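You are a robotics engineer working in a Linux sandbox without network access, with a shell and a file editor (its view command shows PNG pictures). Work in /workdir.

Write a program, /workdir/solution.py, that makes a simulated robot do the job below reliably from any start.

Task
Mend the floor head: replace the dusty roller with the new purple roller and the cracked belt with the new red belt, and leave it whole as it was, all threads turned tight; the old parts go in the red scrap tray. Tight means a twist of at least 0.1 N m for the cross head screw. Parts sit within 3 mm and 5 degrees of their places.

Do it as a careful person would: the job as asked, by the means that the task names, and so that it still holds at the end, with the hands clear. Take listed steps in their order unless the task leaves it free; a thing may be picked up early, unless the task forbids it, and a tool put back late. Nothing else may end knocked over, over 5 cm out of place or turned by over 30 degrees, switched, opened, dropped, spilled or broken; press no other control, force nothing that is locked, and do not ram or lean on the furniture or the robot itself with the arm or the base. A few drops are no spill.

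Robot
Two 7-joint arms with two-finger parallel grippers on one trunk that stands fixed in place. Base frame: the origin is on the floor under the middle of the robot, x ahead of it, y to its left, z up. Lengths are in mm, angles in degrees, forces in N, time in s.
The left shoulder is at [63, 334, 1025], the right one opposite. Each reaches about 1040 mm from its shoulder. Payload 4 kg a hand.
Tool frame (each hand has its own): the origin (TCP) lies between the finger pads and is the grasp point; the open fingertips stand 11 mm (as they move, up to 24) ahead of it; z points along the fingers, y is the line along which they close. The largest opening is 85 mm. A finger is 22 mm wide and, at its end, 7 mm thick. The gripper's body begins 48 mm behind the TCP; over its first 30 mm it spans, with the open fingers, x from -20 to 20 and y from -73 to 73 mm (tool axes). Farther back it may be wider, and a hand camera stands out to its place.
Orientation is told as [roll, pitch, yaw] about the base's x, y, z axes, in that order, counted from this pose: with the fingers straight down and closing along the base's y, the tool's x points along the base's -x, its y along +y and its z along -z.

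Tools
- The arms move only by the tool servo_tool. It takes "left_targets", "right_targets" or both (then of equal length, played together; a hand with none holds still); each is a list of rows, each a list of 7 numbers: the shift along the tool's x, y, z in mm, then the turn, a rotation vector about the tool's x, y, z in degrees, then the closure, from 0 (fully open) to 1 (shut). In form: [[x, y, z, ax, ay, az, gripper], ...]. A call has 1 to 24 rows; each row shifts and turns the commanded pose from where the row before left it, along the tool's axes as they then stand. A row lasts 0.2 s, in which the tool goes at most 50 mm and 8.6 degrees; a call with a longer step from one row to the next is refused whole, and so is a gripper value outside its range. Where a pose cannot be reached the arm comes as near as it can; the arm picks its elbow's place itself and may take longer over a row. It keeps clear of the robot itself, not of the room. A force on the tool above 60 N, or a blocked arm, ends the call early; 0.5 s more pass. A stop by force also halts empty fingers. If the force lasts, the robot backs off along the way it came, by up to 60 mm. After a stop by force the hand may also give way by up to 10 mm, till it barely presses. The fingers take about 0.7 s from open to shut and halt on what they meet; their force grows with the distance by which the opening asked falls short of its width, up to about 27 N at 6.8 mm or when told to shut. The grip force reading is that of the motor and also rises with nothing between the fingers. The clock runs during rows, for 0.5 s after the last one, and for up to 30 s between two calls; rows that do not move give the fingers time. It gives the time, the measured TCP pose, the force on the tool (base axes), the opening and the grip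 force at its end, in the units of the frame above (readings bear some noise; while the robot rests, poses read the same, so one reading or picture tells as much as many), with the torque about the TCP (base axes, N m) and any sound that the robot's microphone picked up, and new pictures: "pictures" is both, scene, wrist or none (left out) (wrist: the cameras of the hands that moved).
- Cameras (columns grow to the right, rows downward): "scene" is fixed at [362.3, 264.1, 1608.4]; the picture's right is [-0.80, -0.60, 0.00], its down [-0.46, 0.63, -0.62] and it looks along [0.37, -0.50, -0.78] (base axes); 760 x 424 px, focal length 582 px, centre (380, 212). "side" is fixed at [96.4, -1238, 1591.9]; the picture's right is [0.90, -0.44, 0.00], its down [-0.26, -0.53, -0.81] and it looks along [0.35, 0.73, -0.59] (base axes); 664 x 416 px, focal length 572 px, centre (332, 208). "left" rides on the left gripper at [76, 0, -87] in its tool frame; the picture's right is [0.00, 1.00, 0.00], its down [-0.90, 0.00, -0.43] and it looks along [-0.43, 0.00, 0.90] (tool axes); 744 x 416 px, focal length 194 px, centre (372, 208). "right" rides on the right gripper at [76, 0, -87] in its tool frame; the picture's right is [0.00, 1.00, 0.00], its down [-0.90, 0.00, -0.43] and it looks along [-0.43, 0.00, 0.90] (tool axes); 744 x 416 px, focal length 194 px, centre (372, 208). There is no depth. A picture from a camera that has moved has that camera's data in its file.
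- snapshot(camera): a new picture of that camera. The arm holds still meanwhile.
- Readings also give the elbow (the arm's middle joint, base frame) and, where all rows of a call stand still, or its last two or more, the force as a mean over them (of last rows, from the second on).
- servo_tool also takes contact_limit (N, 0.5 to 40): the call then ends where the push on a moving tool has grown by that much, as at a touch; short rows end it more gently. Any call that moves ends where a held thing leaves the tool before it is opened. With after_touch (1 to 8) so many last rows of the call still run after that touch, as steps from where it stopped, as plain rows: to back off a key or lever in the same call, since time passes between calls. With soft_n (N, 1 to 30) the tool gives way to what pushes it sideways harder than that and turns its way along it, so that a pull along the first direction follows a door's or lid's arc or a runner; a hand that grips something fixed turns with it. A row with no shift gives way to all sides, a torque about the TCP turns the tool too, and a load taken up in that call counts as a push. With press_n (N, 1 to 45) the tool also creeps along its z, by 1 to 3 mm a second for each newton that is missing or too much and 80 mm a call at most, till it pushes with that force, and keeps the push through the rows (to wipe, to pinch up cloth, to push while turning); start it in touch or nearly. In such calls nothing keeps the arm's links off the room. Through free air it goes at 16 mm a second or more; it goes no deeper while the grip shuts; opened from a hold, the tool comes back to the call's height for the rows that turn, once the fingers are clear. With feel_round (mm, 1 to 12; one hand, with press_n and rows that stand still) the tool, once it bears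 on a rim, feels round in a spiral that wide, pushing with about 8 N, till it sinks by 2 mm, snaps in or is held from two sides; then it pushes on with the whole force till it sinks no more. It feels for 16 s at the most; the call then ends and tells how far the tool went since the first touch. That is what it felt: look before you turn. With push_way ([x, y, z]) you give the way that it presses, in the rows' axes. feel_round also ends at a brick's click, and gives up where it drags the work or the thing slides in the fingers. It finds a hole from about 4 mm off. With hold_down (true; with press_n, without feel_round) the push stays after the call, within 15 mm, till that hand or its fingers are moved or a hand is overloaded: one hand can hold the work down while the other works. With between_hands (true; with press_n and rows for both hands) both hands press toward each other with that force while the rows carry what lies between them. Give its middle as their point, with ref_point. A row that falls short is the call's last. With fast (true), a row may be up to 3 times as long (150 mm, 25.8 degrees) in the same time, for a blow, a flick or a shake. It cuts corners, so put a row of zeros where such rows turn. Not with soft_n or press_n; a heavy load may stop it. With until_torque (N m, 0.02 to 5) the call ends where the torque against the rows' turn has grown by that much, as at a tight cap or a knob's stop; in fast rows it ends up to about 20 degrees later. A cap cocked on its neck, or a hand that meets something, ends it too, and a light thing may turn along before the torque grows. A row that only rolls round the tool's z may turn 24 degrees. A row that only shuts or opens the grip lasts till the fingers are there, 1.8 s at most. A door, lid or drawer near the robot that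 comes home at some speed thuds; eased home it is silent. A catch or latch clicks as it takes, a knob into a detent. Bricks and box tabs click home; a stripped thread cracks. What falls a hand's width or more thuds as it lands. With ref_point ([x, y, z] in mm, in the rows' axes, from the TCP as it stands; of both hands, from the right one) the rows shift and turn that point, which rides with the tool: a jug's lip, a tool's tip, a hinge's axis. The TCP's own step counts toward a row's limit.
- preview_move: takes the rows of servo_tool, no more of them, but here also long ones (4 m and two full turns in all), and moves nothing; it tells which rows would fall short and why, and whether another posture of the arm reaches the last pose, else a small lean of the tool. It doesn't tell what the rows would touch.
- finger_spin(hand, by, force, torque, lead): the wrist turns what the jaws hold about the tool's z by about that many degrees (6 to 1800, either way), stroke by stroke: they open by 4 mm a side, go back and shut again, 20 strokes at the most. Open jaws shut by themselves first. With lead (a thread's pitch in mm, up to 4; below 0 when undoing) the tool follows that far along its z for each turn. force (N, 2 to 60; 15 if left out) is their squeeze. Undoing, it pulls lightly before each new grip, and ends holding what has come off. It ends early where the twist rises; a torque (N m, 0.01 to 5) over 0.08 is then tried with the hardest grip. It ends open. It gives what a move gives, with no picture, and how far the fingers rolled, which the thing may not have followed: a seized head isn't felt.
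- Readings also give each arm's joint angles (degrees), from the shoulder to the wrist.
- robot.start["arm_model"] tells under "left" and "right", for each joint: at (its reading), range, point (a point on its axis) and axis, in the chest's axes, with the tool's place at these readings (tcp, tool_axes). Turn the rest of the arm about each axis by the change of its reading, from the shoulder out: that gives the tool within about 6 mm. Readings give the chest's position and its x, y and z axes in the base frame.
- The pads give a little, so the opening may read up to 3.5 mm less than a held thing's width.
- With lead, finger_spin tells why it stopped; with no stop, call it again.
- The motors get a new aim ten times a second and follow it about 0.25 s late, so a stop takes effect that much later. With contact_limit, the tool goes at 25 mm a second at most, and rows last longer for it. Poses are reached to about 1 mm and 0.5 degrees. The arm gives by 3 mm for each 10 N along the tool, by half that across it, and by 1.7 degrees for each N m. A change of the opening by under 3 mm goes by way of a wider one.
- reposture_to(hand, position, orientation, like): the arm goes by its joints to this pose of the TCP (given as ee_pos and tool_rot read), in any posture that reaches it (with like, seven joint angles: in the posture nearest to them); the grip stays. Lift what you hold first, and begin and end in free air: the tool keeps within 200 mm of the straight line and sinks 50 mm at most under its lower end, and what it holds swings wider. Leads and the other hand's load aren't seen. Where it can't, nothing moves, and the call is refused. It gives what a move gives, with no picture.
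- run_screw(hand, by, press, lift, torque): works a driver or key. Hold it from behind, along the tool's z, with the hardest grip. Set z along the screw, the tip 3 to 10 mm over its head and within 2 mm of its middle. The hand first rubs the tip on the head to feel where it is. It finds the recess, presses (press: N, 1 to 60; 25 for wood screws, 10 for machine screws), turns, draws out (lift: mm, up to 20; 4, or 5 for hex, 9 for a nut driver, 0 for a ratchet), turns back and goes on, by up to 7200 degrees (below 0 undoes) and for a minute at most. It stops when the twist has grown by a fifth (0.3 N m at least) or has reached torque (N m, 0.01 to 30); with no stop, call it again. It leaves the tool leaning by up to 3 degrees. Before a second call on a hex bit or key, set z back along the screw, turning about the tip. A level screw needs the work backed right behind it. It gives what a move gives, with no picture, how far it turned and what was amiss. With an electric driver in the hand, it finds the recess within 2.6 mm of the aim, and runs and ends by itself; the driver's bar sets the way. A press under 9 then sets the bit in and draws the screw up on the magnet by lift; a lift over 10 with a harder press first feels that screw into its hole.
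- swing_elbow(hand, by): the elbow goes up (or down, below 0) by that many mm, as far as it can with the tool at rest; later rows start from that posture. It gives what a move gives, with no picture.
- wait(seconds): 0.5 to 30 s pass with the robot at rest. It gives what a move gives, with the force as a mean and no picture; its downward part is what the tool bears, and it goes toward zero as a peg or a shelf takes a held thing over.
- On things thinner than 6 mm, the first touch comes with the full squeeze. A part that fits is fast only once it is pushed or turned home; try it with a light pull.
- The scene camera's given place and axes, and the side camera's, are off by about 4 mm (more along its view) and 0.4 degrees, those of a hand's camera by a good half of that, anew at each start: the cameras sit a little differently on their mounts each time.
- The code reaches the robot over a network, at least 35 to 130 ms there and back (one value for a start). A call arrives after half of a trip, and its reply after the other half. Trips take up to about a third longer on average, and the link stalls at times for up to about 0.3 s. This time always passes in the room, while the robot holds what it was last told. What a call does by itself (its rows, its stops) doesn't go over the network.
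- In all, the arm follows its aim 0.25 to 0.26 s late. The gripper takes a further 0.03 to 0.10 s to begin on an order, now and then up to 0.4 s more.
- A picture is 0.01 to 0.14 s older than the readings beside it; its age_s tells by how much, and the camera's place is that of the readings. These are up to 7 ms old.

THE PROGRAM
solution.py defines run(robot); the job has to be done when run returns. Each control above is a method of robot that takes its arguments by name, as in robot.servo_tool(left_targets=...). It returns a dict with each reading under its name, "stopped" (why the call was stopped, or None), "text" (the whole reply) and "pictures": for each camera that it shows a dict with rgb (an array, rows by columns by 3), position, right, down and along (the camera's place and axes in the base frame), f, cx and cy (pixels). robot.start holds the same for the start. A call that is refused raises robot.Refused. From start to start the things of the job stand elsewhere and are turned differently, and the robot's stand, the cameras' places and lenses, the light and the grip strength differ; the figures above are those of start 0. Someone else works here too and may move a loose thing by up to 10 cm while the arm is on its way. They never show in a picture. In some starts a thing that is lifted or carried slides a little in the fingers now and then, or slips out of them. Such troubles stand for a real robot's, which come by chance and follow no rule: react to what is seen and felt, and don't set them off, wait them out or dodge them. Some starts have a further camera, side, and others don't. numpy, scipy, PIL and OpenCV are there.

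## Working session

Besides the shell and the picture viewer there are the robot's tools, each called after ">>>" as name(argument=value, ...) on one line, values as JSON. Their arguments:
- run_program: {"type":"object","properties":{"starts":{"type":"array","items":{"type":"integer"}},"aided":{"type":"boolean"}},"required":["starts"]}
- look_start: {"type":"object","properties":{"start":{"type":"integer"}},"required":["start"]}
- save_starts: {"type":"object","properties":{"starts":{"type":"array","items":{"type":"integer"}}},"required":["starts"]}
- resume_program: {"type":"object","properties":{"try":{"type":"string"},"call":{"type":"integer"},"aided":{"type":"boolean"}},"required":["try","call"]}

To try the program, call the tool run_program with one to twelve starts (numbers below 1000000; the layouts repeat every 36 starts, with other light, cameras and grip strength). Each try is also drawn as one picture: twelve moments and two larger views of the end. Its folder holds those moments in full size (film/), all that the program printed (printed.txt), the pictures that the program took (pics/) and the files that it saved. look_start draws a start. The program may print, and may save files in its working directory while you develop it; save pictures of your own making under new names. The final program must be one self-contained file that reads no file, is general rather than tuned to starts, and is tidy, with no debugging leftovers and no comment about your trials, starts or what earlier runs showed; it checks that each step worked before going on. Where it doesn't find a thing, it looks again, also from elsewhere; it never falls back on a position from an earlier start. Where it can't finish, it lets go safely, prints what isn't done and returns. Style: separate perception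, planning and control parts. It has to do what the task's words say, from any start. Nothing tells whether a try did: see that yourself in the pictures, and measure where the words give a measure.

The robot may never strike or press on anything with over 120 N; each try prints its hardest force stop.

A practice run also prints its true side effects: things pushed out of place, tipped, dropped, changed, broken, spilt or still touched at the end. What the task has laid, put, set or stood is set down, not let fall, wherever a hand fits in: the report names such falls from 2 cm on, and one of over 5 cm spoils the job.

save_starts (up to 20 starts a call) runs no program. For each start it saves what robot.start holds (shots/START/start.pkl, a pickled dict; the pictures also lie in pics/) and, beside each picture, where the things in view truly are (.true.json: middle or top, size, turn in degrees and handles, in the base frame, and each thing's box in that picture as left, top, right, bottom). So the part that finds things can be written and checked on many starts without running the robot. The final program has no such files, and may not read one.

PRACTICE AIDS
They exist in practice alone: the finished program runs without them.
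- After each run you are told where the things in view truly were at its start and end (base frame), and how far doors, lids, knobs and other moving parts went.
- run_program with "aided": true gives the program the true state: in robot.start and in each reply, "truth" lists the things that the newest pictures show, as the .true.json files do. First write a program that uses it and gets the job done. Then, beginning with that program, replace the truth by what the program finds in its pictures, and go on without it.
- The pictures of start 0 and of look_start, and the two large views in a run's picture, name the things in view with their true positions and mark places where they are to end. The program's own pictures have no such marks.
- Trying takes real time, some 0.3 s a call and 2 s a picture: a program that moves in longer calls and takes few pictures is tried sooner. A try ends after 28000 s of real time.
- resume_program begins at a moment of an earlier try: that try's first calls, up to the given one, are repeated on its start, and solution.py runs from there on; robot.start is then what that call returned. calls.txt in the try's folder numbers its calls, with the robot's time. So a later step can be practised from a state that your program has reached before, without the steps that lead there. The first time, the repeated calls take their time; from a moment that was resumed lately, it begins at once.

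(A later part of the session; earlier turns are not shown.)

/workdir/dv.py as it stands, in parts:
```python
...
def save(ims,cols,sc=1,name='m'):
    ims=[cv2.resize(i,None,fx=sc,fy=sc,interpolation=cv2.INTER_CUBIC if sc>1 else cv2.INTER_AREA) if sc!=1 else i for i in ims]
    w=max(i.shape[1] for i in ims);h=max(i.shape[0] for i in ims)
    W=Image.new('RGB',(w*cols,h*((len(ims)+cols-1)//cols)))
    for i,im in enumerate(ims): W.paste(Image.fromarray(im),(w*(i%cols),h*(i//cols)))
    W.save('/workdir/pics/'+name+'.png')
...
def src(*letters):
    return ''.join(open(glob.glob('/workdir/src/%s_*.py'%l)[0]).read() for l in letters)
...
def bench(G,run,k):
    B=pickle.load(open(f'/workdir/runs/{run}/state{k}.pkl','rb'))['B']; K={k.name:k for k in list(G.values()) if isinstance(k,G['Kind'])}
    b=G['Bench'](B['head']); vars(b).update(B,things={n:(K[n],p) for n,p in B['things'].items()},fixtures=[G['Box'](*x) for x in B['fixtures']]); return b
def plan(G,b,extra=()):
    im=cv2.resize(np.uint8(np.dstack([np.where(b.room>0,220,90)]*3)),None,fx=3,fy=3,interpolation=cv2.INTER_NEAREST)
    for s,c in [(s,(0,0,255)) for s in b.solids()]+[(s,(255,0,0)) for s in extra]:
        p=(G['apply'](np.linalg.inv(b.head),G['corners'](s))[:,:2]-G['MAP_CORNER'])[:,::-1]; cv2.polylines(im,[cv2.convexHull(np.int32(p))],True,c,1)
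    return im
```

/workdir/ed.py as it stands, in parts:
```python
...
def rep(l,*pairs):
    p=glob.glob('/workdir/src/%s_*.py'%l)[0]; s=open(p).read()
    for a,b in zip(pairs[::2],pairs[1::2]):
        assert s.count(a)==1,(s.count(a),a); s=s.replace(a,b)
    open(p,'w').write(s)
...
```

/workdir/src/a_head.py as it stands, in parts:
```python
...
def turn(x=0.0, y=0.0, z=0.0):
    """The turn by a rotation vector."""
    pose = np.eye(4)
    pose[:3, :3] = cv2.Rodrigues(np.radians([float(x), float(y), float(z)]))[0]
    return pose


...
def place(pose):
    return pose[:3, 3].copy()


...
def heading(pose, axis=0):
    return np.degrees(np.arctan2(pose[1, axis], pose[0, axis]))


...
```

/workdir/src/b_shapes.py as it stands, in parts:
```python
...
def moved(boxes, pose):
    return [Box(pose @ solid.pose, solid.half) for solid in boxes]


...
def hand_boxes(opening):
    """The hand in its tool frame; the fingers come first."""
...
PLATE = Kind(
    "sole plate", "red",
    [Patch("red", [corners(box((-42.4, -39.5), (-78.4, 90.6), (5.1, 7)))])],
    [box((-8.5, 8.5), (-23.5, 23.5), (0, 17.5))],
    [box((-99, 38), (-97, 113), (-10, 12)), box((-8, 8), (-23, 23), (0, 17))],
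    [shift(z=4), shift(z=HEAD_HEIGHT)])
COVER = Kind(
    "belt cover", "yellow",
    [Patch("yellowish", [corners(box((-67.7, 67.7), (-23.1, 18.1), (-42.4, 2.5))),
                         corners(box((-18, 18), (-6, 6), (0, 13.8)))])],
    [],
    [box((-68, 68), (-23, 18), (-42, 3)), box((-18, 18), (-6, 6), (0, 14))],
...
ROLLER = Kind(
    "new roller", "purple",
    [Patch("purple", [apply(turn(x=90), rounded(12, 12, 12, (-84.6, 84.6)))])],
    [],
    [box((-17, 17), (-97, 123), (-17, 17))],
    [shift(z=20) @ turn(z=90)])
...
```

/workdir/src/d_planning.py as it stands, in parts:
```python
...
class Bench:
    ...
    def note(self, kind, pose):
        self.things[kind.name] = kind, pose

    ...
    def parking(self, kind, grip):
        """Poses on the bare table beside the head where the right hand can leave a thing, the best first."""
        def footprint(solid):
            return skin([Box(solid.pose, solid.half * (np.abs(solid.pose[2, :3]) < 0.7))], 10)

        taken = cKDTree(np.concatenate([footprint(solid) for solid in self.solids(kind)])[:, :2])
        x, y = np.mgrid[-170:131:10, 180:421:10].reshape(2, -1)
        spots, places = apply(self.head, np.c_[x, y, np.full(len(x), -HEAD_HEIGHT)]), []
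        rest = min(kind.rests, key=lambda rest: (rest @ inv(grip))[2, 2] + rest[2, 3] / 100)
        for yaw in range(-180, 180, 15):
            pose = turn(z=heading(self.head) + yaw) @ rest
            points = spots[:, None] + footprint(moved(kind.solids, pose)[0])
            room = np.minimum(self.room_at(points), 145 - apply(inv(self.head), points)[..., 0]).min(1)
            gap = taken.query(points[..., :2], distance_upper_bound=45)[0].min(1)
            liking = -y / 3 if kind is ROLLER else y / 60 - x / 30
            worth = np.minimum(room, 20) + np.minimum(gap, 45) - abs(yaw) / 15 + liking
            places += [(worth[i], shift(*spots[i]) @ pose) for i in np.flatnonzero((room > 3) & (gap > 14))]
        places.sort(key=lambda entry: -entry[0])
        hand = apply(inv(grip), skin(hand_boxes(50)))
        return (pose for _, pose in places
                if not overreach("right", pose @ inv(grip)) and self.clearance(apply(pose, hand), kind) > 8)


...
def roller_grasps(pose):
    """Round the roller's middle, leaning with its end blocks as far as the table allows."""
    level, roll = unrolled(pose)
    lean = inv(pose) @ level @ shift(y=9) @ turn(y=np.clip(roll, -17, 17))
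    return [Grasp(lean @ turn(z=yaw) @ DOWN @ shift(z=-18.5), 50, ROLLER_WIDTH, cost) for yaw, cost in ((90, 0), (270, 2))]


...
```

```bash
cd /workdir; cat src/f_job*
```

```text
# ======================================================================================
# Handling: looking, picking up and setting down
# ======================================================================================

REST = {"left": shift(450, 300, 1050) @ turn(z=90) @ DOWN, "right": shift(500, -480, 1050) @ turn(z=20) @ DOWN}
SURVEYS = [[shift(x, y, 1010) @ turn(y=-6) @ turn(z=yaw) @ DOWN for x, y, yaw in stops] for stops in (
    ((640, -500, 5), (640, -280, 10), (620, -70, 20)),
    ((560, -30, 30), (700, -200, 20), (700, -420, 10), (560, -620, 5)))]
# Yaw, lean about x, lean about y and distance of the views that tie each camera to its hand.
CALIBRATION = {
    "right": ((10, 0, 0, 165), (90, 0, -28, 185), (180, -25, 0, 180), (180, 30, 0, 180), (270, 0, 0, 175)),
    "left": ((0, -20, -30, 200), (90, -35, 0, 180), (180, 0, -25, 190), (240, -25, -25, 205))}
MEETING = shift(-90, 110, 110)
TIGHT = 0.16
SCREW_SEARCH = ((0, 0), (0, 0), (1.3, 0), (-1.3, 0), (0, 1.2), (0, -1.2))
BELT_SEARCH = ((0, 0), (0, 1), (0, -1), (1, 0), (-1, 0), (1, 1), (-1, -1), (1, -1), (-1, 1), (0, 2), (0, -2))


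class Handler:
    """The two hands at the bench."""

    def __init__(self, robot):
        self.link = Link(robot)
        self.left, self.right = Hand(self.link, "left"), Hand(self.link, "right")
        self.bench = None

    def look(self, hand, at=None):
        """Take a picture with a hand's camera; at is a held thing that is meant to show in it."""
        blockers = []
        for each in (self.left, self.right):
            boxes = hand_boxes(each.width)[:10 if each is hand else None]
            if each.load and each.load.kind is not at:
                boxes += moved(each.load.kind.solids, each.load.grip)
            blockers += [Box(solid.pose, solid.half + 1.5) for solid in moved(boxes, each.pose)]
        return View(self.link.ask("snapshot", camera=hand.side)["pictures"][hand.side], hand, blockers)

    def travel(self, hand, goal):
        gently = {"pace": 25, "swing": 6} if hand.load else {}
        hand.move(*self.bench.route(hand.side, hand.aim, goal, hand.body()), **gently)

    def withdraw(self, hand):
        self.travel(hand, REST[hand.side])

    def survey(self, stops):
        views = []
        for stop in stops:
            self.right.move(shift(z=max(stop[2, 3] - self.right.aim[2, 3], 0)) @ self.right.aim, stop,
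                            opening=None if self.right.load else FULL_OPENING)
            views.append(self.look(self.right))
        return views

    def look_at(self, pose):
        hand, views = self.right, []
        for aside in sorted((-55, 55), key=lambda aside: abs(pose[1, 3] + aside - hand.aim[1, 3])):
            self.travel(hand, self.bench.vantage(place(pose), aside, hand.body() + hand_boxes(FULL_OPENING)))
            hand.spread(FULL_OPENING)
            views.append(self.look(hand))
        return views

    def spot(self, kind, views):
        """Note where the views show a thing; tell whether they do."""
        found = locate(views, kind, self.bench.table, self.bench.solids(kind), self.bench.pose(kind))
        if found is not None:
            self.bench.note(kind, found)
        return found is not None

    def find(self, kind):
        """Look for a thing where it was last seen, then over the whole bench, then from elsewhere."""
        last = self.bench.pose(kind)
        if not (last is not None and self.spot(kind, self.look_at(last))
                or any(self.spot(kind, self.survey(stops)) for stops in SURVEYS)):
            raise Setback(f"the {kind.name} is not to be seen")
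        return self.bench.pose(kind)

    def take(self, kind, grasps):
        """Find a thing and shut the right hand on it."""
        hand, pose = self.right, self.find(kind)
        for grasp in self.bench.ranked(kind, pose, grasps(pose))[:60]:
            target = pose @ grasp.tool
            if hand.reaches(target @ shift(z=-75), target):
                break
        else:
            raise Setback(f"the {kind.name} is out of reach")
        hand.spread(grasp.opening)
        self.travel(hand, target @ shift(z=-75))
        if not still_there(self.look(hand), kind, pose, self.bench.table, self.bench.solids(kind)):
            raise Setback(f"the {kind.name} is no longer where it was")
        if hand.home_in(target @ shift(z=-45), target @ shift(z=-28), target, pace=5, touch=3):
            short = apart(hand.pose, target)[0]
            hand.move(hand.aim @ shift(z=-1), settle=0)
            if short > 9:
                self.bench.failed_grasps.append(target)
                raise Setback(f"something is in the way of the {kind.name}")
        x, _, z = place(inv(target) @ hand.pose)
        self.bench.failed_grasps.append(target)
        hand.grip(kind, hand.pose @ inv(grasp.tool @ canted(-grasp.cant) @ shift(x, 0, z)), grasp.width)
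        self.bench.failed_grasps.pop()
        self.bench.forget(kind)

    def lift(self, hand, height):
        if hand.shove(z=height, pace=4, touch=12):
            raise Stuck(f"the {hand.load.kind.name} is stuck")

    def gauge(self, holder, watcher=None):
        """Measure how a hand's load sits in its fingers."""
        kind = holder.load.kind
        view = self.look(watcher or holder, kind)
        found = in_fingers(view, kind, holder.load_pose, holder.pose, pinched=holder.width < 5)
        if found.share < 0.35:
            raise Setback(f"the {kind.name} does not sit right in the fingers")
        holder.load_pose = rolled([view], found.pose, flips=(0,)) if kind is ROLLER else found.pose

    def let_go(self, hand, gap=14, back=45):
        """Open the fingers and draw them back from their load."""
        self.bench.note(hand.load.kind, hand.load_pose)
        hand.release(hand.width + gap)
        hand.move(hand.aim @ shift(z=-back), pace=12)

    def set_down(self, pose, gap=14):
        """Lower the right hand's load till it stands on what is under it, and let go."""
        hand, target = self.right, self.right.holding_at(pose)
        self.travel(hand, shift(z=40) @ target)
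        touched = hand.move(shift(z=-10) @ target, pace=3, touch=2)
        if not touched or hand.pose[2, 3] > target[2, 3] + 15:
            hand.shove(z=30)
            raise Setback(f"there is no clear place under the {hand.load.kind.name}")
        self.let_go(hand, gap)

    def parking(self, kind, grip):
        for pose in itertools.islice(self.bench.parking(kind, grip, hand_boxes(50)), 0, 200, 5):
            if self.right.reaches(shift(z=80) @ pose @ inv(grip), pose @ inv(grip)):
                return pose
        raise Setback(f"there is no room for the {kind.name}")

    def recover(self):
        """After a setback: note what was lost and free empty hands."""
        self.link.act("wait", seconds=1)
        for hand in (self.left, self.right):
            if hand.lost_load:
                self.bench.note(hand.load.kind, hand.load_pose)
                hand.load = None
            if not hand.load and apart(hand.aim, REST[hand.side])[0] > 20:
                hand.release(hand.width + 8)
                hand.move(hand.aim @ shift(z=-50), pace=5, touch=15)
        if not self.left.load and self.bench:
            self.withdraw(self.left)


# ======================================================================================
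# The job
# ======================================================================================

class Job(Handler):
    """The steps of the repair. Each one can be begun anew after a setback."""

    def __init__(self, robot):
        super().__init__(robot)
        self.driver_home = None
        self.driving_in = False
        self.tight = [True] * len(SCREW_HEADS)

    def calibrate(self, hand, head, views=()):
        """Look at the head from several sides and fit it together with the camera's mount."""
        views, focus = list(views), apply(head, (-5, 68, 4))
        for yaw, lean_x, lean_y, reach in CALIBRATION[hand.side]:
            tool = (shift(*focus) @ turn(lean_x, lean_y) @ turn(z=yaw) @ DOWN
                    @ shift(*-CAMERA_ON_HAND) @ shift(z=-reach))
            if not overreach(hand.side, tool):
                self.travel(hand, tool)
                views.append(self.look(hand))
        found = fit(views, HEAD, head, (20, 20, 20, 0, 0, 5), calibrate=True)
        if found.share < 0.6:
            raise Setback("the pictures of the floor head do not agree")
        return found.pose

    def size_up(self):
        """Find the head and the things about it, and tie both cameras to it."""
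        self.left.move(shift(z=max(1050 - self.left.aim[2, 3], 0)) @ self.left.aim, REST["left"])
        views = []
        for stops in SURVEYS:
            views += self.survey(stops)
            found = search(views, HEAD, range(610, 860, 25))
            if convincing(found):
                break
        else:
            raise Setback("the floor head is not to be seen")
        self.bench = Bench(found.pose)
        self.spot(DRIVER, views)
        self.bench = Bench(self.calibrate(self.right, found.pose, views))
        self.bench.map_table(views)
        for kind in (DRIVER, TRAY, ROLLER, BELT):
            self.spot(kind, views)
        self.withdraw(self.right)
        fix = shift(*(place(self.bench.head) - place(self.calibrate(self.left, self.bench.head))))
        self.left.base_fix, self.left.aim = fix @ self.left.base_fix, fix @ self.left.aim
        self.withdraw(self.left)

    # ---- screws

    def take_driver(self):
        if not self.right.load:
            self.take(DRIVER, driver_grasps)
            if self.driver_home is None:
                self.driver_home = self.right.load_pose
                self.bench.fixtures += moved([DRIVER_STAND], self.driver_home)
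            self.lift(self.right, 90)

    def driver_at(self, point):
        """The tool pose that holds the driver upright with its tip at a point of the head's frame."""
        return self.right.holding_at(self.bench.head @ shift(*(point - DRIVER_TIP)))

    def gauge_driver(self):
        """Measure how the driver sits in the fingers; its bit shows best over the yellow cover."""
        self.travel(self.right, self.driver_at(apply(COVER_SEAT, (-62, -2.5, 22))))
        pose = driver_in_fingers(self.look(self.right, DRIVER), self.right.load_pose)
        if pose is None:
            raise Setback("the screwdriver's bit is not to be seen")
        self.right.load_pose = pose

    def push_way_bar(self):
        """The left fingertips push the bar's green end in while the right hand holds the driver out to them."""
        self.gauge_driver()
        driver = self.bench.head @ shift(-65, 118, 216) @ turn(z=80)
        self.travel(self.right, self.right.holding_at(driver))
        bar = shift(*apply(self.right.load_pose, DRIVER_BAR)) @ attitude(driver)
        far, near, home = (bar @ shift(x=gap) @ turn(y=75) @ DOWN @ shift(z=-FINGERTIP) for gap in (130, 40, 5))
        self.left.move(far, near, opening=0)
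        self.left.move(home, pace=2, touch=4, settle=0)
        self.driving_in = "click" in self.link.reply["text"]
        self.left.move(far, REST["left"])
        if not self.driving_in:
            raise Setback("the driver's way bar did not click over")

    def set_bit(self, point):
        """Lower the bit onto a screw's head."""
        self.gauge_driver()
        above, *way_down = (self.driver_at(point + (0, 0, height)) for height in (14, 8, 3, -9))
        self.travel(self.right, above)
        self.right.home_in(*way_down, point=apply(self.right.load.grip, DRIVER_TIP), pace=2, touch=2)

    def bit_height(self):
        """The height of the bit's tip over the top of a tight screw."""
        return apply(inv(self.bench.head) @ self.right.load_pose, DRIVER_TIP)[2] - SCREW_HEADS[0, 2]

    def undo_screw(self, point, again):
        """Pressing runs the driver; a screw that comes out raises the bit. Tell whether the screw is loose."""
        self.set_bit(point)
        heights = []
        while len(heights) < 3 or heights[-1] - heights[-2] > 0.4:
            self.right.press(10, 7)
            heights.append(self.bit_height())
        note("heights", np.array(heights))
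        return heights[-1] - min(heights) > 2 or again and heights[-1] > 0.6

    def tighten_screw(self, point):
        """Run the screw in till the twist rises, which a slow turn of the hand watches for. Tell whether it did."""
        self.set_bit(point + (0, 0, 5))
        heights = [self.bit_height()]
        for rows in (8, 8, 24, 12):
            twisted = self.right.press(10, rows, swivel=-0.2, until_torque=TIGHT)
            heights.append(self.bit_height())
            note("heights", np.array(heights), twisted)
            if twisted and heights[-1] < 0.5:
                return True
            if len(heights) > 2 and heights[-2] - heights[-1] < 0.5 and not twisted:
                break
        return False

    def turn_screws(self, inward):
        self.take_driver()
        if inward and not self.driving_in:
            self.push_way_bar()
        for number, point in enumerate(SCREW_HEADS):
            for attempt, offset in enumerate(SCREW_SEARCH):
                if self.tight[number] != inward:
                    aim = point + (*offset, 0)
                    self.tight[number] = self.tighten_screw(aim) if inward else not self.undo_screw(aim, attempt > 0)
                    self.right.shove(z=24, pace=6)
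            if self.tight[number] != inward:
                raise Setback("a screw does not turn")

    def return_driver(self):
        hand = self.right
        for x, y in ((0, 0), (2, 0), (-2, 0), (0, 2), (0, -2), (4, 0), (-4, 0)):
            self.gauge_driver()
            target = hand.holding_at(self.driver_home @ shift(x, y))
            self.travel(hand, shift(z=85) @ target)
            hand.home_in(*(shift(z=height) @ target for height in (76, 68, -2)),
                         point=apply(hand.load.grip, DRIVER_TIP), pace=4, touch=5)
            if hand.pose[2, 3] < target[2, 3] + 4:
                return self.let_go(hand, gap=30, back=70)
            hand.move(shift(z=85) @ target, pace=8)
        raise Setback("the screwdriver does not go into its stand")

    # ---- taking apart

    def take_off(self, kind, seat, grasps):
        """Lift a part off the head and leave it on the table."""
        if not self.right.load:
            if self.bench.pose(kind) is None:
                self.bench.note(kind, self.bench.head @ seat)
            self.take(kind, grasps)
            self.lift(self.right, 55 if kind is COVER else 30)
        self.gauge(self.right)
        self.set_down(self.parking(kind, self.right.load.grip))

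    def scrap(self, spot, gap):
        """Lay the right hand's load in the tray."""
        tray = self.find(TRAY)
        self.set_down(tray @ turn(z=0 if tray[0, 0] > 0 else 180) @ spot, gap)

    def scrap_belt(self):
        """Hook a fingertip into the narrow gap behind the old belt, pinch the belt and pull it off its pulleys."""
        hand, head = self.right, self.bench.head

        def fingertip_at(y, z, lean=0):
            return head @ shift(1, y, z) @ turn(x=-lean) @ shift(0, 8, FINGERTIP) @ turn(z=180) @ DOWN

        if not hand.load:
            self.travel(hand, fingertip_at(112, 35, 25))
            hand.spread(16)
            hand.home_in(fingertip_at(112, 12, 25))
            hand.move(fingertip_at(112, -12, 25), pace=3, touch=4)
            hand.move(fingertip_at(116, -12, 25), fingertip_at(116, -12), pace=2, swing=3, touch=15)
            hand.move(fingertip_at(116, -33), pace=3, touch=15)
            hand.move(fingertip_at(114, -33), opening=0)
            hand.grip(OLD_BELT, head @ shift(y=3) @ BELT_SEAT, 9)
            hand.move(fingertip_at(128, -33), pace=2, touch=15)
            self.lift(hand, 50)
        self.scrap(shift(0, 30, 4) @ BELT.rests[1], 7)

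    def scrap_roller(self):
        """No fingers fit beside the old roller: the left hand raises it by its pulley and the right takes over."""
        left, right, head = self.left, self.right, self.bench.head
        if not right.load:
            middle = head @ shift(-38, 13, 6) @ turn(x=14) @ turn(z=90) @ DOWN @ shift(z=-16)
            pulley = head @ shift(-38, 117, -20) @ turn(x=-35) @ turn(z=90) @ DOWN @ shift(z=-16)
            self.travel(right, shift(y=-40) @ middle @ shift(z=-80))
            right.spread(50)
            left.spread(42)
            self.travel(left, pulley @ shift(z=-60))
            left.move(pulley, pace=4, touch=5)
            left.grip(OLD_ROLLER, head @ ROLLER_SEAT, 31)
            left.shove(0, -4, 52, pace=3, touch=25)
            right.move(middle @ shift(z=-60))
            right.move(middle, pace=4, touch=5)
            right.grip(OLD_ROLLER, head @ shift(-38, 13, 6) @ turn(x=14) @ shift(y=-11), ROLLER_WIDTH)
            left.release(45)
            left.move(left.aim @ shift(z=-70), pace=15)
            self.withdraw(left)
            self.lift(right, 50)
        self.scrap(shift(-13, -18, 22.5) @ turn(z=-90), 7)

    # ---- putting together

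    def seated(self, kind, seat):
        """Tell whether a part is seen to sit in its place."""
        target = self.bench.head @ seat
        others = [solid for other, pose in self.bench.things.values() if other not in (kind, ROLLER, BELT)
                  for solid in moved(other.solids, pose)]
        found = fit(self.look_at(target), kind, self.bench.pose(kind), (5, 5, 1, 0.5, 0.5, 3), others, reach=6)
        note("seated", kind.name, place(inv(target) @ found.pose), rotvec(inv(target) @ found.pose), found[1:], _tru(kind))
        gap, angle = apart(found.pose, target)
        return found.count > 50 and gap < 2.4 and angle < 4

    def press_roller_home(self):
        """Press on both ends of the roller with shut fingers; tell whether they lie as low as they should."""
        hand, seat, heights = self.right, self.bench.head @ ROLLER_SEAT, []
        hand.spread(0)
        for y in (-62, 62):
            top = seat @ shift(0, y, ROLLER_WIDTH / 2) @ turn(z=90) @ DOWN @ shift(z=-FINGERTIP)
            hand.move(shift(z=40) @ top)
            hand.move(shift(z=-6) @ top, pace=4, touch=5)
            heights.append(hand.pose[2, 3] - top[2, 3])
            hand.move(shift(z=40) @ top, settle=0)
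        note("roller heights", np.array(heights))
        return max(np.abs(heights)) < 2.5

    def fit_roller(self):
        hand, seat = self.right, self.bench.head @ ROLLER_SEAT
        if not hand.load:
            self.take(ROLLER, roller_grasps)
            self.lift(hand, 40)
        self.travel(hand, hand.holding_at(shift(z=60) @ seat))
        self.gauge(hand)
        level, roll = unrolled(hand.load_pose)
        hand.load_pose = level @ turn(y=roll)
        hand.move(hand.holding_at(shift(z=50) @ seat), pace=8, swing=3)
        hand.home_in(*(hand.holding_at(shift(z=height) @ seat) for height in (42, 34, 16)), pace=2, touch=1.5)
        hand.press(4, 12, soft_n=1)
        note("roller", place(inv(seat) @ hand.load_pose))
        if hand.load_pose[2, 3] > seat[2, 3] + 23:
            hand.shove(z=25, pace=5)
            raise Setback("the new roller's ends missed their slots")
        self.let_go(hand, gap=3.3)
        if not self.press_roller_home():
            raise Setback("the new roller is not down in its slots")
        self.bench.note(ROLLER, seat)

    def pass_belt(self, giver, taker, tools):
        """The taker shuts on the belt's faces in one of some tool poses, told in the belt's frame."""
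        belt = giver.load_pose
        for tool in self.bench.meetings([belt @ tool for tool in tools], moved(hand_boxes(giver.width + 12), giver.pose)):
            if taker.reaches(tool @ shift(z=-90), tool):
                break
        else:
            raise Setback("the hands cannot meet to pass the new belt")
        taker.spread(28)
        self.travel(taker, tool @ shift(z=-90))
        taker.move(tool @ shift(z=-45))
        if taker.home_in(tool, pace=5, touch=3):
            raise Setback("the fingers ran into the new belt")
        taker.grip(BELT, belt, BELT_WIDTH)
        giver.release(giver.width + 12)
        giver.move(giver.aim @ shift(z=-30), giver.aim @ shift(z=-130), pace=20)

    def hand_belt_over(self):
        """The left hand takes the belt by the end that sticks out of the right hand."""
        grip = self.right.load.grip
        end = 1 if apply(inv(grip), (0, 0, 20))[0] < -5 else -1
        yaw = 270 if end * grip[0, 0] > 0 else 90
        self.travel(self.right, self.bench.head @ MEETING @ turn(x=45) @ turn(z=yaw) @ DOWN)
        self.pass_belt(self.right, self.left, belt_end_holds(end))

    def take_belt_back(self):
        """The right hand takes the belt by its middle, as it must to push it onto the pulleys."""
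        left = self.left
        self.gauge(left)
        if left.load.grip[2, 2] < 0:
            left.load_pose = left.load_pose @ turn(x=180)
        yaw = 90 if left.load.grip[2, 0] < 0 else -90
        self.travel(left, left.holding_at(self.bench.head @ MEETING @ shift(y=30) @ turn(x=55) @ turn(z=yaw)))
        self.pass_belt(left, self.right, [shift(8, 0, -9.5) @ turn(z=180) @ DOWN @ shift(z=-FINGERTIP)])
        self.withdraw(left)

    def fetch_belt(self, above):
        """Get the new belt into the right hand in a grip that suits the pulleys."""
        hand = self.right
        if not hand.load and not self.left.load:
            self.take(BELT, belt_grasps)
            self.lift(hand, 45)
        if hand.load:
            self.gauge(hand)
            if hand.load.grip[2, 2] > 0:
                hand.load_pose = hand.load_pose @ turn(x=180)
            if not (fit_for_pulleys(hand.load.grip) and hand.reaches(hand.holding_at(above))):
                self.hand_belt_over()
        if self.left.load:
            self.take_belt_back()

    def fit_belt(self):
        """The left camera watches while the right hand pushes the belt sideways onto its pulleys."""
        hand, seat = self.right, self.bench.head @ BELT_SEAT
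        above = seat @ shift(0, 17, 45)
        self.fetch_belt(above)
        self.travel(hand, hand.holding_at(above))
        self.left.spread(FULL_OPENING)
        self.travel(self.left, seat @ shift(50, 85, 70) @ turn(x=-55) @ DOWN)
        self.gauge(hand, self.left)
        hand.move(hand.holding_at(above), hand.holding_at(seat @ shift(y=17)), pace=4, touch=4)
        for x, z in BELT_SEARCH:
            self.gauge(hand, self.left)
            hand.home_in(*(hand.holding_at(seat @ shift(x, y, z)) for y in (15, 12.5, -1)), pace=1.5, touch=3)
            out = (inv(seat) @ hand.load_pose)[1, 3]
            note("belt", place(inv(seat) @ hand.load_pose))
            if out < 2:
                break
            hand.shove(*seat[:3, 1] * (17 - out), pace=3)
        else:
            raise Setback("the new belt does not go onto its pulleys")
        self.bench.note(BELT, hand.load_pose)
        hand.load = None
        hand.shove(*seat[:3, 1] * 2, opening=13.5, settle=4)
        hand.shove(z=50, pace=4)
        self.withdraw(self.left)
        if not self.seated(BELT, BELT_SEAT):
            note("BELT NOT SEATED")

    def put_on(self, kind, seat, grasps):
        """Bring a parked part back and let it find its place under a light, yielding push."""
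        hand, target = self.right, self.bench.head @ seat
        if not hand.load:
            self.take(kind, grasps)
            self.lift(hand, 30)
        aside, height = (3.5, 60) if kind is COVER else (0, 35)
        self.travel(hand, hand.holding_at(target @ shift(0, aside, height)))
        self.gauge(hand)
        hand.move(hand.holding_at(target @ shift(0, aside, height - 5)), swing=3)
        way_down = ((aside, height - 12), (aside, 18), (0, 15), (0, 12), (0, -2))
        hand.home_in(*(hand.holding_at(target @ shift(0, y, z)) for y, z in way_down), pace=3, touch=3)
        hand.press(8, 10, soft_n=1)
        note("put", place(inv(target) @ hand.load_pose))
        if hand.load_pose[2, 3] > target[2, 3] + 1.6:
            hand.shove(z=height, pace=4)
            raise Setback(f"the {kind.name} did not go down into its place")
        self.let_go(hand)
        if not self.seated(kind, seat):
            raise Setback(f"the {kind.name} is not in its place")

    def steps(self):
        return [
            ("find the floor head", self.size_up),
            ("undo the screws", lambda: self.turn_screws(inward=False)),
            ("put the screwdriver aside", self.return_driver),
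            ("take off the sole plate", lambda: self.take_off(PLATE, PLATE_SEAT, plate_grasps)),
            ("take off the belt cover", lambda: self.take_off(COVER, COVER_SEAT, cover_grasps)),
            ("scrap the cracked belt", self.scrap_belt),
            ("scrap the dusty roller", self.scrap_roller),
            ("fit the new roller", self.fit_roller),
            ("fit the new belt", self.fit_belt),
            ("put the belt cover back", lambda: self.put_on(COVER, COVER_SEAT, cover_grasps)),
            ("put the sole plate back", lambda: self.put_on(PLATE, PLATE_SEAT, plate_grasps)),
            ("tighten the screws", lambda: self.turn_screws(inward=True)),
            ("put the screwdriver back", self.return_driver),
            ("take the hands clear", lambda: self.withdraw(self.right))]
```

```bash
cd /workdir; cat src/x_dev* mk.py ed.py dv.py sm.sh lg.sh h.py
```

```text
# ---------------- dev only
import pickle as _pk, time as _tm, traceback as _tb, base64 as _b64, zlib as _zl
np.set_printoptions(precision=1, suppress=True, linewidth=200)
_D=dict(n=0,views=[],truth=None,job=None)
def note(*a):
    with open('log.txt','a') as f: print(*a,file=f)
_ask=Link.ask
def _ask2(self,control,**k):
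    try: r=_ask(self,control,**k)
    except Setback as e: note('REFUSED',control,e); raise
    _D['n']+=1
    if control=='snapshot':
        _D['truth']=r.get('truth'); _D['pic']=r['pictures'][k['camera']]
    elif control=='preview_move':
        if 'every row is in reach' not in r['text']: note(_D['n'],'preview',r['text'][:160].replace('\n',' '))
    else:
        s='left' if 'left_targets' in k else 'right'
        ex=[l for l in r['text'].split('\n') if not l.startswith(('left_','right_','chest','t:','right joints allow','stops so','left joints allow'))]
        ex=' / '.join(ex).replace('stopped in row','row').replace(' (right hand)','').replace("the force on the tool changed by as much as was asked; the commanded pose now lies on the row's line, as far along as the tool got",'touch')[:200]
        f=lambda v:','.join('%g'%x for x in v)
        note(_D['n'],s[0],len(k.get(s+'_targets',[])),''.join(o[0] for o in k if 'targets' not in o),f(r[s+'_ee_pos']),' ',f(r[s+'_tool_rot']),'F',f(r[s+'_contact_force']),'M',f(r[s+'_moment']),'w',r[s+'_gripper_width'],ex)
    return r
Link.ask=_ask2
_look=Handler.look
def _look2(self,hand,at=None):
    v=_look(self,hand,at); p=dict(_D['pic']); i=len(_D['views']); _D['views'].append(0)
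    cv2.imwrite('v%03d.png'%i,p.pop('rgb')[...,::-1])
    with open('views.pkl','ab') as f: _pk.dump(dict(pic=p,side=hand.side,mount=hand.mount_fix,base=hand.base_fix,blockers=[tuple(b) for b in v.blockers],truth=_D['truth'],right=self.right.pose,left=self.left.pose,grip=self.right.load.grip if self.right.load else None,head=self.bench.head if self.bench else None),f)
    note(_D['n'],'VIEW',i,hand.side); return v
Handler.look=_look2
_NAMES={'sole plate':'grey sole plate','belt cover':'yellow belt cover','new roller':'purple roller','new belt':'red belt','screwdriver':'electric cross screwdriver','scrap tray':'scrap','dusty roller':'dusty roller','cracked belt':'cracked'}
def _tru(kind):
    return ' ; '.join(' '.join(str(t[k]).replace('.0,',',').replace('.0]',']') for k in ('centre','yaw','tilt','pivot','axis') if t.get(k) is not None) for t in _D['truth'] or [] if t['name'].startswith(_NAMES[kind.name]))
_REF={'sole plate':(-30.5,8,6),'belt cover':(0,-2.5,-13),'new roller':(0,13,0),'dusty roller':(0,13,0),'screwdriver':(0,0,-136)}
def _ps(kind,P): return '%s %s'%(apply(P,_REF.get(kind.name,(0,0,0))),rotvec(P))
_spot=Handler.spot
def _spot2(self,kind,views):
    r=_spot(self,kind,views); note('SPOT',kind.name,_ps(kind,self.bench.pose(kind)) if r else None,'| T',_tru(kind)); return r
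Handler.spot=_spot2
_fit=in_fingers
def in_fingers(*a,**k):
    r=_fit(*a,**k); _D['fit']=r; return r
_gauge=Handler.gauge
def _gauge2(self,h,*a):
    g=h.load.grip; K=h.load.kind
    try: return _gauge(self,h,*a)
    finally:
        d=inv(g)@h.load.grip; note('GAUGE',K.name,_ps(K,h.load_pose),'d',place(d),rotvec(d),'%.2f %d'%_D['fit'][1:],'| T',_tru(K))
Handler.gauge=_gauge2
_gd=Job.gauge_driver
def _gd2(self):
    _gd(self); P=self.right.load_pose; note('TIP',apply(inv(self.bench.head)@P,DRIVER_TIP)+[685,-268,780],rotvec(P),'| T',_tru(DRIVER).split(';')[-1])
Job.gauge_driver=_gd2
_KINDS={k.name:k for k in list(globals().values()) if isinstance(k,Kind)}
def _state(job):
    S={k:v for k,v in vars(job).items() if k not in('link','left','right','bench')}
    H={h.side:dict(vars(h),link=None,load=h.load and (h.load.kind.name,*h.load[1:])) for h in (job.left,job.right)}
    B=job.bench and dict(vars(job.bench),things={n:p for n,(k,p) in job.bench.things.items()},fixtures=[tuple(b) for b in job.bench.fixtures])
    return dict(S=S,H=H,B=B,n=_D['n'])
def _restore(job,st):
    vars(job).update(st['S']); _D['n']=st['n']
    for h in (job.left,job.right):
        d=st['H'][h.side]; vars(h).update(d,link=job.link,load=d['load'] and Load(_KINDS[d['load'][0]],*d['load'][1:]))
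    B=st['B']; job.bench=Bench(B['head']); vars(job.bench).update(B,things={n:(_KINDS[n],p) for n,p in B['things'].items()},fixtures=[Box(*b) for b in B['fixtures']])
def run(robot):
    job=Job(robot); t0=_tm.time(); out=[]
    _FIRST,_LAST,hook=0,_END,_HOOK
    if robot.start['t']>0:
        _,_FIRST,_LAST,hook,st=min(_STATES,key=lambda s:abs(s[0]-robot.start['t'])); _restore(job,_pk.loads(_zl.decompress(_b64.b64decode(st))))
    S=job.steps()
    if hook: S=globals()[hook](job,S) or []
    i=_FIRST
    for i,(name,step) in list(enumerate(S))[_FIRST:_LAST]:
        _pk.dump(_state(job),open('state%d.pkl'%i,'wb')); note('STEP',i,name,'call',_D['n'],'t',job.link.reply['t'],'real %.0f'%(_tm.time()-t0))
        for k in range(_TRIES):
            try:
                if k: job.recover()
                step(); break
            except Setback as e: note('SETBACK',e); out.append('%d:%s'%(i,str(e)[:60]))
            except Exception: note('CRASH',_tb.format_exc()); print(out,_tb.format_exc()[-100:]); return
        else: print('FAILED',name,out); return
    _pk.dump(_state(job),open('state%d.pkl'%(i+1),'wb')); note('END real %.0f'%(_tm.time()-t0)); print('ok',out)
import sys,base64,pickle,glob,re,zlib,os
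from dv import src
# mk.py last[:hook] tries [run:first:last[:hook]]...
a=(sys.argv[1]+':').split(':'); tries=int(sys.argv[2]); S=[]
for x in sys.argv[3:]:
    r,first,last,hook=(x+':').split(':')[:4]; d=glob.glob(f'runs/{r}')[0] if glob.glob(f'runs/{r}') else glob.glob(f'runs/{r}*')[0]; b=open(f'{d}/state{first}.pkl','rb').read(); n=pickle.loads(b)['n']
    t=float([l for l in open(d+'/calls.txt') if l.split()[0]==str(n)][0].split()[1])
    S.append((t,int(first),int(last),hook,base64.b64encode(zlib.compress(b)).decode())); print('resume',d[5:],'call',n,'t',t)
open('solution.py','w').write(src(*'abcdefx')+(open('h.py').read() if os.path.exists('h.py') else '')+f'\n_STATES={S!r}\n_END={a[0]};_HOOK={a[1]!r};_TRIES={tries}\n')
compile(open('solution.py').read(),'s','exec')
import glob
def rep(l,*pairs):
    p=glob.glob('/workdir/src/%s_*.py'%l)[0]; s=open(p).read()
    for a,b in zip(pairs[::2],pairs[1::2]):
        assert s.count(a)==1,(s.count(a),a); s=s.replace(a,b)
    open(p,'w').write(s)
def fn(l,name,text):
    import re
    p=glob.glob('/workdir/src/%s_*.py'%l)[0]; s=open(p).read()
    m=re.search(r'^( *)def %s\('%name,s,re.M); n=len(m.group(1))
    e=re.compile(r'\n+(?= {0,%d}[^\s])|\n+\Z'%n).search(s,m.end())
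    t=text.strip('\n'); s=s[:m.start()]+t+s[e.start():] if t else s[:m.start()]+s[e.end():]
    open(p,'w').write(s)
import pickle, numpy as np, cv2
from PIL import Image
def loadv(s,run='031'): return pickle.load(open(f'/workdir/runs/{run}_start{s}/views.pkl','rb'))
def save(ims,cols,sc=1,name='m'):
    ims=[cv2.resize(i,None,fx=sc,fy=sc,interpolation=cv2.INTER_CUBIC if sc>1 else cv2.INTER_AREA) if sc!=1 else i for i in ims]
    w=max(i.shape[1] for i in ims);h=max(i.shape[0] for i in ims)
    W=Image.new('RGB',(w*cols,h*((len(ims)+cols-1)//cols)))
    for i,im in enumerate(ims): W.paste(Image.fromarray(im),(w*(i%cols),h*(i//cols)))
    W.save('/workdir/pics/'+name+'.png')
import glob
def src(*letters):
    return ''.join(open(glob.glob('/workdir/src/%s_*.py'%l)[0]).read() for l in letters)
class FH:
    def __init__(s): s.mount_fix=np.eye(4); s.base_fix=np.eye(4)
def mkviews(G,s,run='031'):
    V=loadv(s,run); H={'left':FH(),'right':FH()}; out={}
    for k,v in V.items():
        bl=[G['Box'](b.pose,b.half+2) for side,(T,w) in v['hands'].items() for b in G['moved'](G['hand_boxes'](w)[:(10 if side==v['side'] else None)],T)]
        out[k]=G['View'](v['pic'],H[v['side']],bl); out[k].raw=v['pic']['rgb']; out[k].truth=v['truth']; out[k].tool=v['hands'][v['side']][0]
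    return out
def tru(V,n):
    for v in V.values():
        for t in v.truth:
            if t['name']==n: return t
def overlay(G,v,shape,pose,blockers=(),sc=3,pad=25,crop=True):
    im=cv2.resize(v.raw,None,fx=sc,fy=sc,interpolation=cv2.INTER_CUBIC); allp=[]
    for p in shape:
        P,N=G['outline'](v,p.parts,pose,blockers)
        if not len(P): continue
        uv=v.project(G['apply'](pose,P)); e=G['edge_offsets'](v,p.colour,uv,N,3); allp.append(uv)
        for q,ee in zip(uv,e): cv2.circle(im,tuple(np.int32(np.round(((q+.5)*sc-.5)))),1 if sc>=3 else 0,(0,255,0) if abs(ee)<.6 else (0,255,255) if abs(ee)<1.2 else (255,255,255) if ee==ee else (0,0,255),-1)
    if not crop or not allp: return im if not crop else im[:10,:10]
    a=np.concatenate(allp); lo=np.maximum(a.min(0)-pad,0).astype(int)*sc; hi=(a.max(0)+pad).astype(int)*sc
    return im[lo[1]:hi[1],lo[0]:hi[0]]
np.set_printoptions(precision=2,suppress=True,linewidth=170)
def calib(G,s):
    V=mkviews(G,s); t=tru(V,'grey sole plate')['centre']; H={}
    for pre in ('','l_'): H[pre]=G['fit']([v for k,v in V.items() if k[:-1] in (pre+'s',pre+'c')],G['HEAD'],G['shift'](t[0],t[1]-5,780),[20,20,20,0,0,5],calibrate=True).pose
    return V,H
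import json
def oldview(G,run,name,hand,w):
    d=json.load(open(f'/workdir/runs/{run}_start26/{name}.json')); d['rgb']=np.array(Image.open(f'/workdir/runs/{run}_start26/{name}.png').convert('RGB'))
    t=G['turn']; T=G['shift'](*d['tcp'])@t(z=d['rot'][2])@t(y=d['rot'][1])@t(x=d['rot'][0])@G['DOWN']
    v=G['View'](d,hand,[G['Box'](b.pose,b.half+2) for b in G['moved'](G['hand_boxes'](w)[:10],T)]); v.raw=d['rgb']; v.truth=d['truth']; v.tool=T; return v
def runviews(G,run):
    d=glob.glob(f'/workdir/runs/{run}*')[0] if not glob.glob(f'/workdir/runs/{run}') else f'/workdir/runs/{run}'; f=open(d+'/views.pkl','rb'); out=[]
    while True:
        try: r=pickle.load(f)
        except EOFError: return out
        h=FH(); h.mount_fix=r['mount']; h.base_fix=r['base']; p=dict(r['pic'],rgb=cv2.imread(d+'/v%03d.png'%len(out))[...,::-1].copy())
        v=G['View'](p,h,[G['Box'](*b) for b in r['blockers']]); v.raw=p['rgb']; v.truth=r['truth']; v.r=r; v.tool=r['right']; out.append(v)
def wire(G,v,boxes,sc=2):
    im=cv2.resize(v.raw,None,fx=sc,fy=sc,interpolation=cv2.INTER_CUBIC)
    for b in boxes:
        uv=np.int32((v.project(G['corners'](b))+.5)*sc)
        for i in range(8):
            for k in (1,2,4):
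                if not i&k: cv2.line(im,tuple(map(int,uv[i])),tuple(map(int,uv[i|k])),(0,255,0),1)
    return im
def bench(G,run,k):
    B=pickle.load(open(f'/workdir/runs/{run}/state{k}.pkl','rb'))['B']; K={k.name:k for k in list(G.values()) if isinstance(k,G['Kind'])}
    b=G['Bench'](B['head']); vars(b).update(B,things={n:(K[n],p) for n,p in B['things'].items()},fixtures=[G['Box'](*x) for x in B['fixtures']]); return b
def plan(G,b,extra=()):
    im=cv2.resize(np.uint8(np.dstack([np.where(b.room>0,220,90)]*3)),None,fx=3,fy=3,interpolation=cv2.INTER_NEAREST)
    for s,c in [(s,(0,0,255)) for s in b.solids()]+[(s,(255,0,0)) for s in extra]:
        p=(G['apply'](np.linalg.inv(b.head),G['corners'](s))[:,:2]-G['MAP_CORNER'])[:,::-1]; cv2.polylines(im,[cv2.convexHull(np.int32(p))],True,c,1)
    return im
#!/bin/bash
# summary of runs
for d in runs/$1*; do echo "== $d"; grep -E "^(SETB|CRASH|END|REFUSED|seated|roller|belt|put|BELT|STEP)" $d/log.txt | sed -E 's/^STEP ([0-9]+) .* call ([0-9]+) t.*/#\1@\2/; s/  +/ /g; s/\[ /[/g; s/([0-9]\.[0-9]{2})[0-9]+/\1/g' | cut -c1-130 | tr '\n' ' '; echo; done
#!/bin/bash
# lg.sh run from to : log lines between two call numbers
awk -v a=$2 -v b=$3 '$1+0>0{n=$1+0} n>=a&&n<=b' runs/$1/log.txt | sed -E 's/ M \S+//; s/  +/ /g; s/\[ /[/g' | cut -c1-${4:-150}
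```

```bash
cd /workdir; ls -d runs/03[3-9]* runs/04*; for d in runs/03[3-9]* runs/04*; do echo -n "$d: "; ls $d | grep state | tr -d 'statepkl.' | tr '\n' ' '; echo; done; ls shots | tr '\n' ' '
```

```text
runs/033_start12
runs/033_start13
runs/033_start9
runs/034_start10
runs/034_start12
runs/034_start13
runs/034_start9
runs/035_start12
runs/036_start10
runs/037_start12
runs/037_start26
runs/037_start34
runs/037_start6
runs/038_start34
runs/039_start26
runs/040_start34
runs/041_start26
runs/042_start13
runs/042_start20
runs/042_start26
runs/042_start9
runs/033_start12: 0 1 
runs/033_start13: 0 1 
runs/033_start9: 0 1 
runs/034_start10: 0 1 2 3 
runs/034_start12: 0 1 
runs/034_start13: 0 1 
runs/034_start9: 0 1 2 3 
runs/035_start12: 
runs/036_start10: 2 
runs/037_start12: 0 1 2 3 
runs/037_start26: 0 1 2 3 
runs/037_start34: 0 1 
runs/037_start6: 
runs/038_start34: 
runs/039_start26: 
runs/040_start34: 1 
runs/041_start26: 
runs/042_start13: 0 1 2 3 4 5 6 7 8 
runs/042_start20: 0 1 2 3 
runs/042_start26: 0 1 2 3 4 5 6 7 8 
runs/042_start9: 0 1 2 3 4 5 6 7 8 
0 1 10 11 12 13 14 15 16 17 18 19 2 20 21 22 23 24 25 26 27 28 29 3 30 31 32 33 34 35 36 37 38 39 4 5 6 7 8 9 
```

View /workdir/start0/pics/000_scene.png

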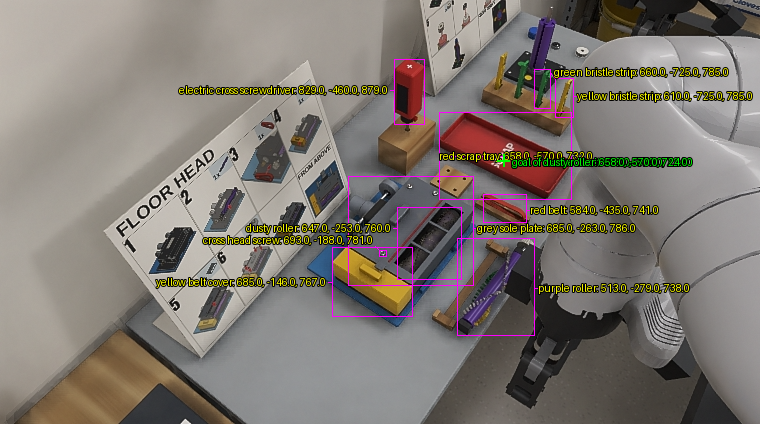

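```bash
cd /workdir; cat > t12.py <<'E'
from dv import *
import time
G={}; exec(src(*'abcd'),G); globals().update({k:v for k,v in G.items() if k not in('plan','bench')})
ims=[]
for run in ('042_start20','034_start10','037_start12','042_start13'):
    b=bench(G,run,3)
    ims.append(plan(G,b)[:, 380:])
    print(run,{n:place(inv(b.head)@p) for n,(k,p) in b.things.items()})
save(ims,2)
E
python t12.py
```

```text
042_start20 {'scrap tray': array([ -27.  , -301.47,  -59.53]), 'new roller': array([-68.85, 231.98, -41.7 ]), 'new belt': array([-146.05, -217.59,  -53.62]), 'screwdriver': array([ 143.45, -193.11,   82.08])}
034_start10 {'scrap tray': array([ -27.06, -302.17,  -60.39]), 'new roller': array([  5.08, 201.55, -41.64]), 'new belt': array([-100.72, -166.99,  -39.09]), 'screwdriver': array([ 142.21, -191.93,   81.28])}
037_start12 {'scrap tray': array([ -26.93, -301.83,  -60.43]), 'new roller': array([-132.9 ,    7.11,  -37.22]), 'new belt': array([ -54.97, -125.6 ,  -54.35]), 'screwdriver': array([ 143.76, -192.56,   81.88])}
042_start13 {'scrap tray': array([ -27.31, -301.71,  -59.38]), 'new roller': array([-133.13,    6.98,  -36.79]), 'new belt': array([  67.84, -144.15,  -47.03]), 'screwdriver': array([ 142.52, -191.7 ,   82.46])}
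```

View /workdir/pics/m.png

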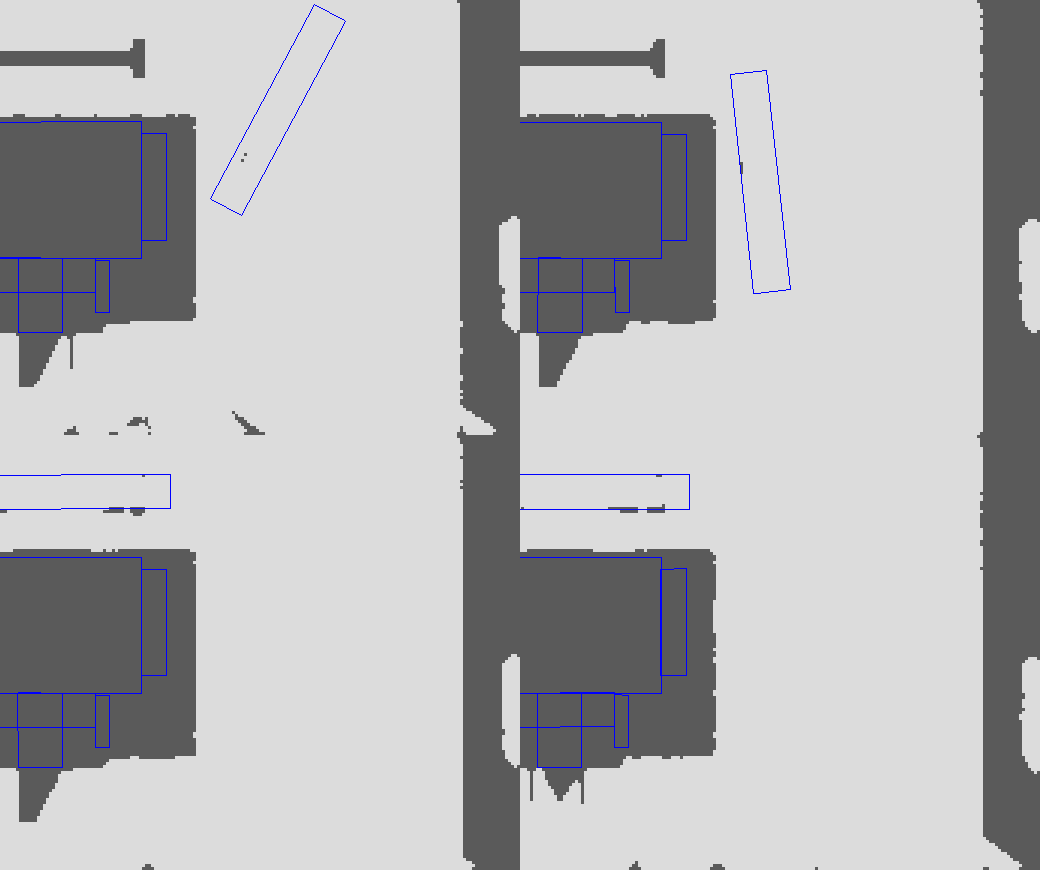

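```bash
cd /workdir; cat > x.py <<'E'
from ed import *
rep('d','''        for yaw in range(-180, 180, 15):
            pose = turn(z=heading(self.head) + yaw) @ rest''','''        for yaw in range(-180, 180, 180 if kind is ROLLER else 15):
            pose = turn(z=heading(self.head) + yaw) @ rest''',
'''liking = -y / 3 if kind is ROLLER else y / 60 - x / 30''','''liking = -y / 3 if kind is ROLLER else y / 60 + (x / 5 if kind is PLATE else -x / 30)''')
rep('f',"self.bench.parking(kind, grip, hand_boxes(50))","self.bench.parking(kind, grip)")
E
python x.py; cat > t12.py <<'E'
from dv import *
import time
G={}; exec(src(*'abcd'),G); globals().update({k:v for k,v in G.items() if k not in('plan','bench')})
ims=[]
for run in ('042_start20','034_start10','037_start12','042_start13'):
    b=bench(G,run,3); ex=[]
    for K,g in ((PLATE,plate_grasps),(COVER,cover_grasps),(ROLLER,None)):
        t=time.time(); grip=inv(g(0)[0].tool) if g else inv(roller_grasps(np.eye(4))[0].tool)
        p=next(b.parking(K,grip),None)
        print(run,K.name,None if p is None else (place(inv(b.head)@p),heading(p)),'%.1f'%(time.time()-t))
        if p is not None:
            ex+=moved(K.solids,p)
            if g: b.note(K,p)
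    ims.append(plan(G,b,ex)[:, 380:])
save(ims,2,0.8)
E
python t12.py
```

```text
042_start20 sole plate None 2.8
042_start20 belt cover (array([-110.,  380.,  -18.]), np.float64(0.011953383083923024)) 0.7
042_start20 new roller (array([ 40., 190., -40.]), np.float64(90.01195338308392)) 0.1
034_start10 sole plate (array([  0., 300., -56.]), np.float64(-90.00758133462182)) 2.3
034_start10 belt cover (array([-170.,  320.,  -18.]), np.float64(89.99241866537818)) 1.0
034_start10 new roller (array([ 40., 200., -40.]), np.float64(89.99241866537818)) 0.1
037_start12 sole plate (array([ 20., 270., -56.]), np.float64(-0.005483922816224517)) 1.9
037_start12 belt cover (array([-170.,  320.,  -18.]), np.float64(89.99451607718377)) 1.0
037_start12 new roller None 0.1
042_start13 sole plate (array([ 40., 270., -56.]), np.float64(0.05419614189641502)) 2.0
042_start13 belt cover (array([-150.,  330.,  -18.]), np.float64(-74.94580385810359)) 1.1
042_start13 new roller None 0.1
```

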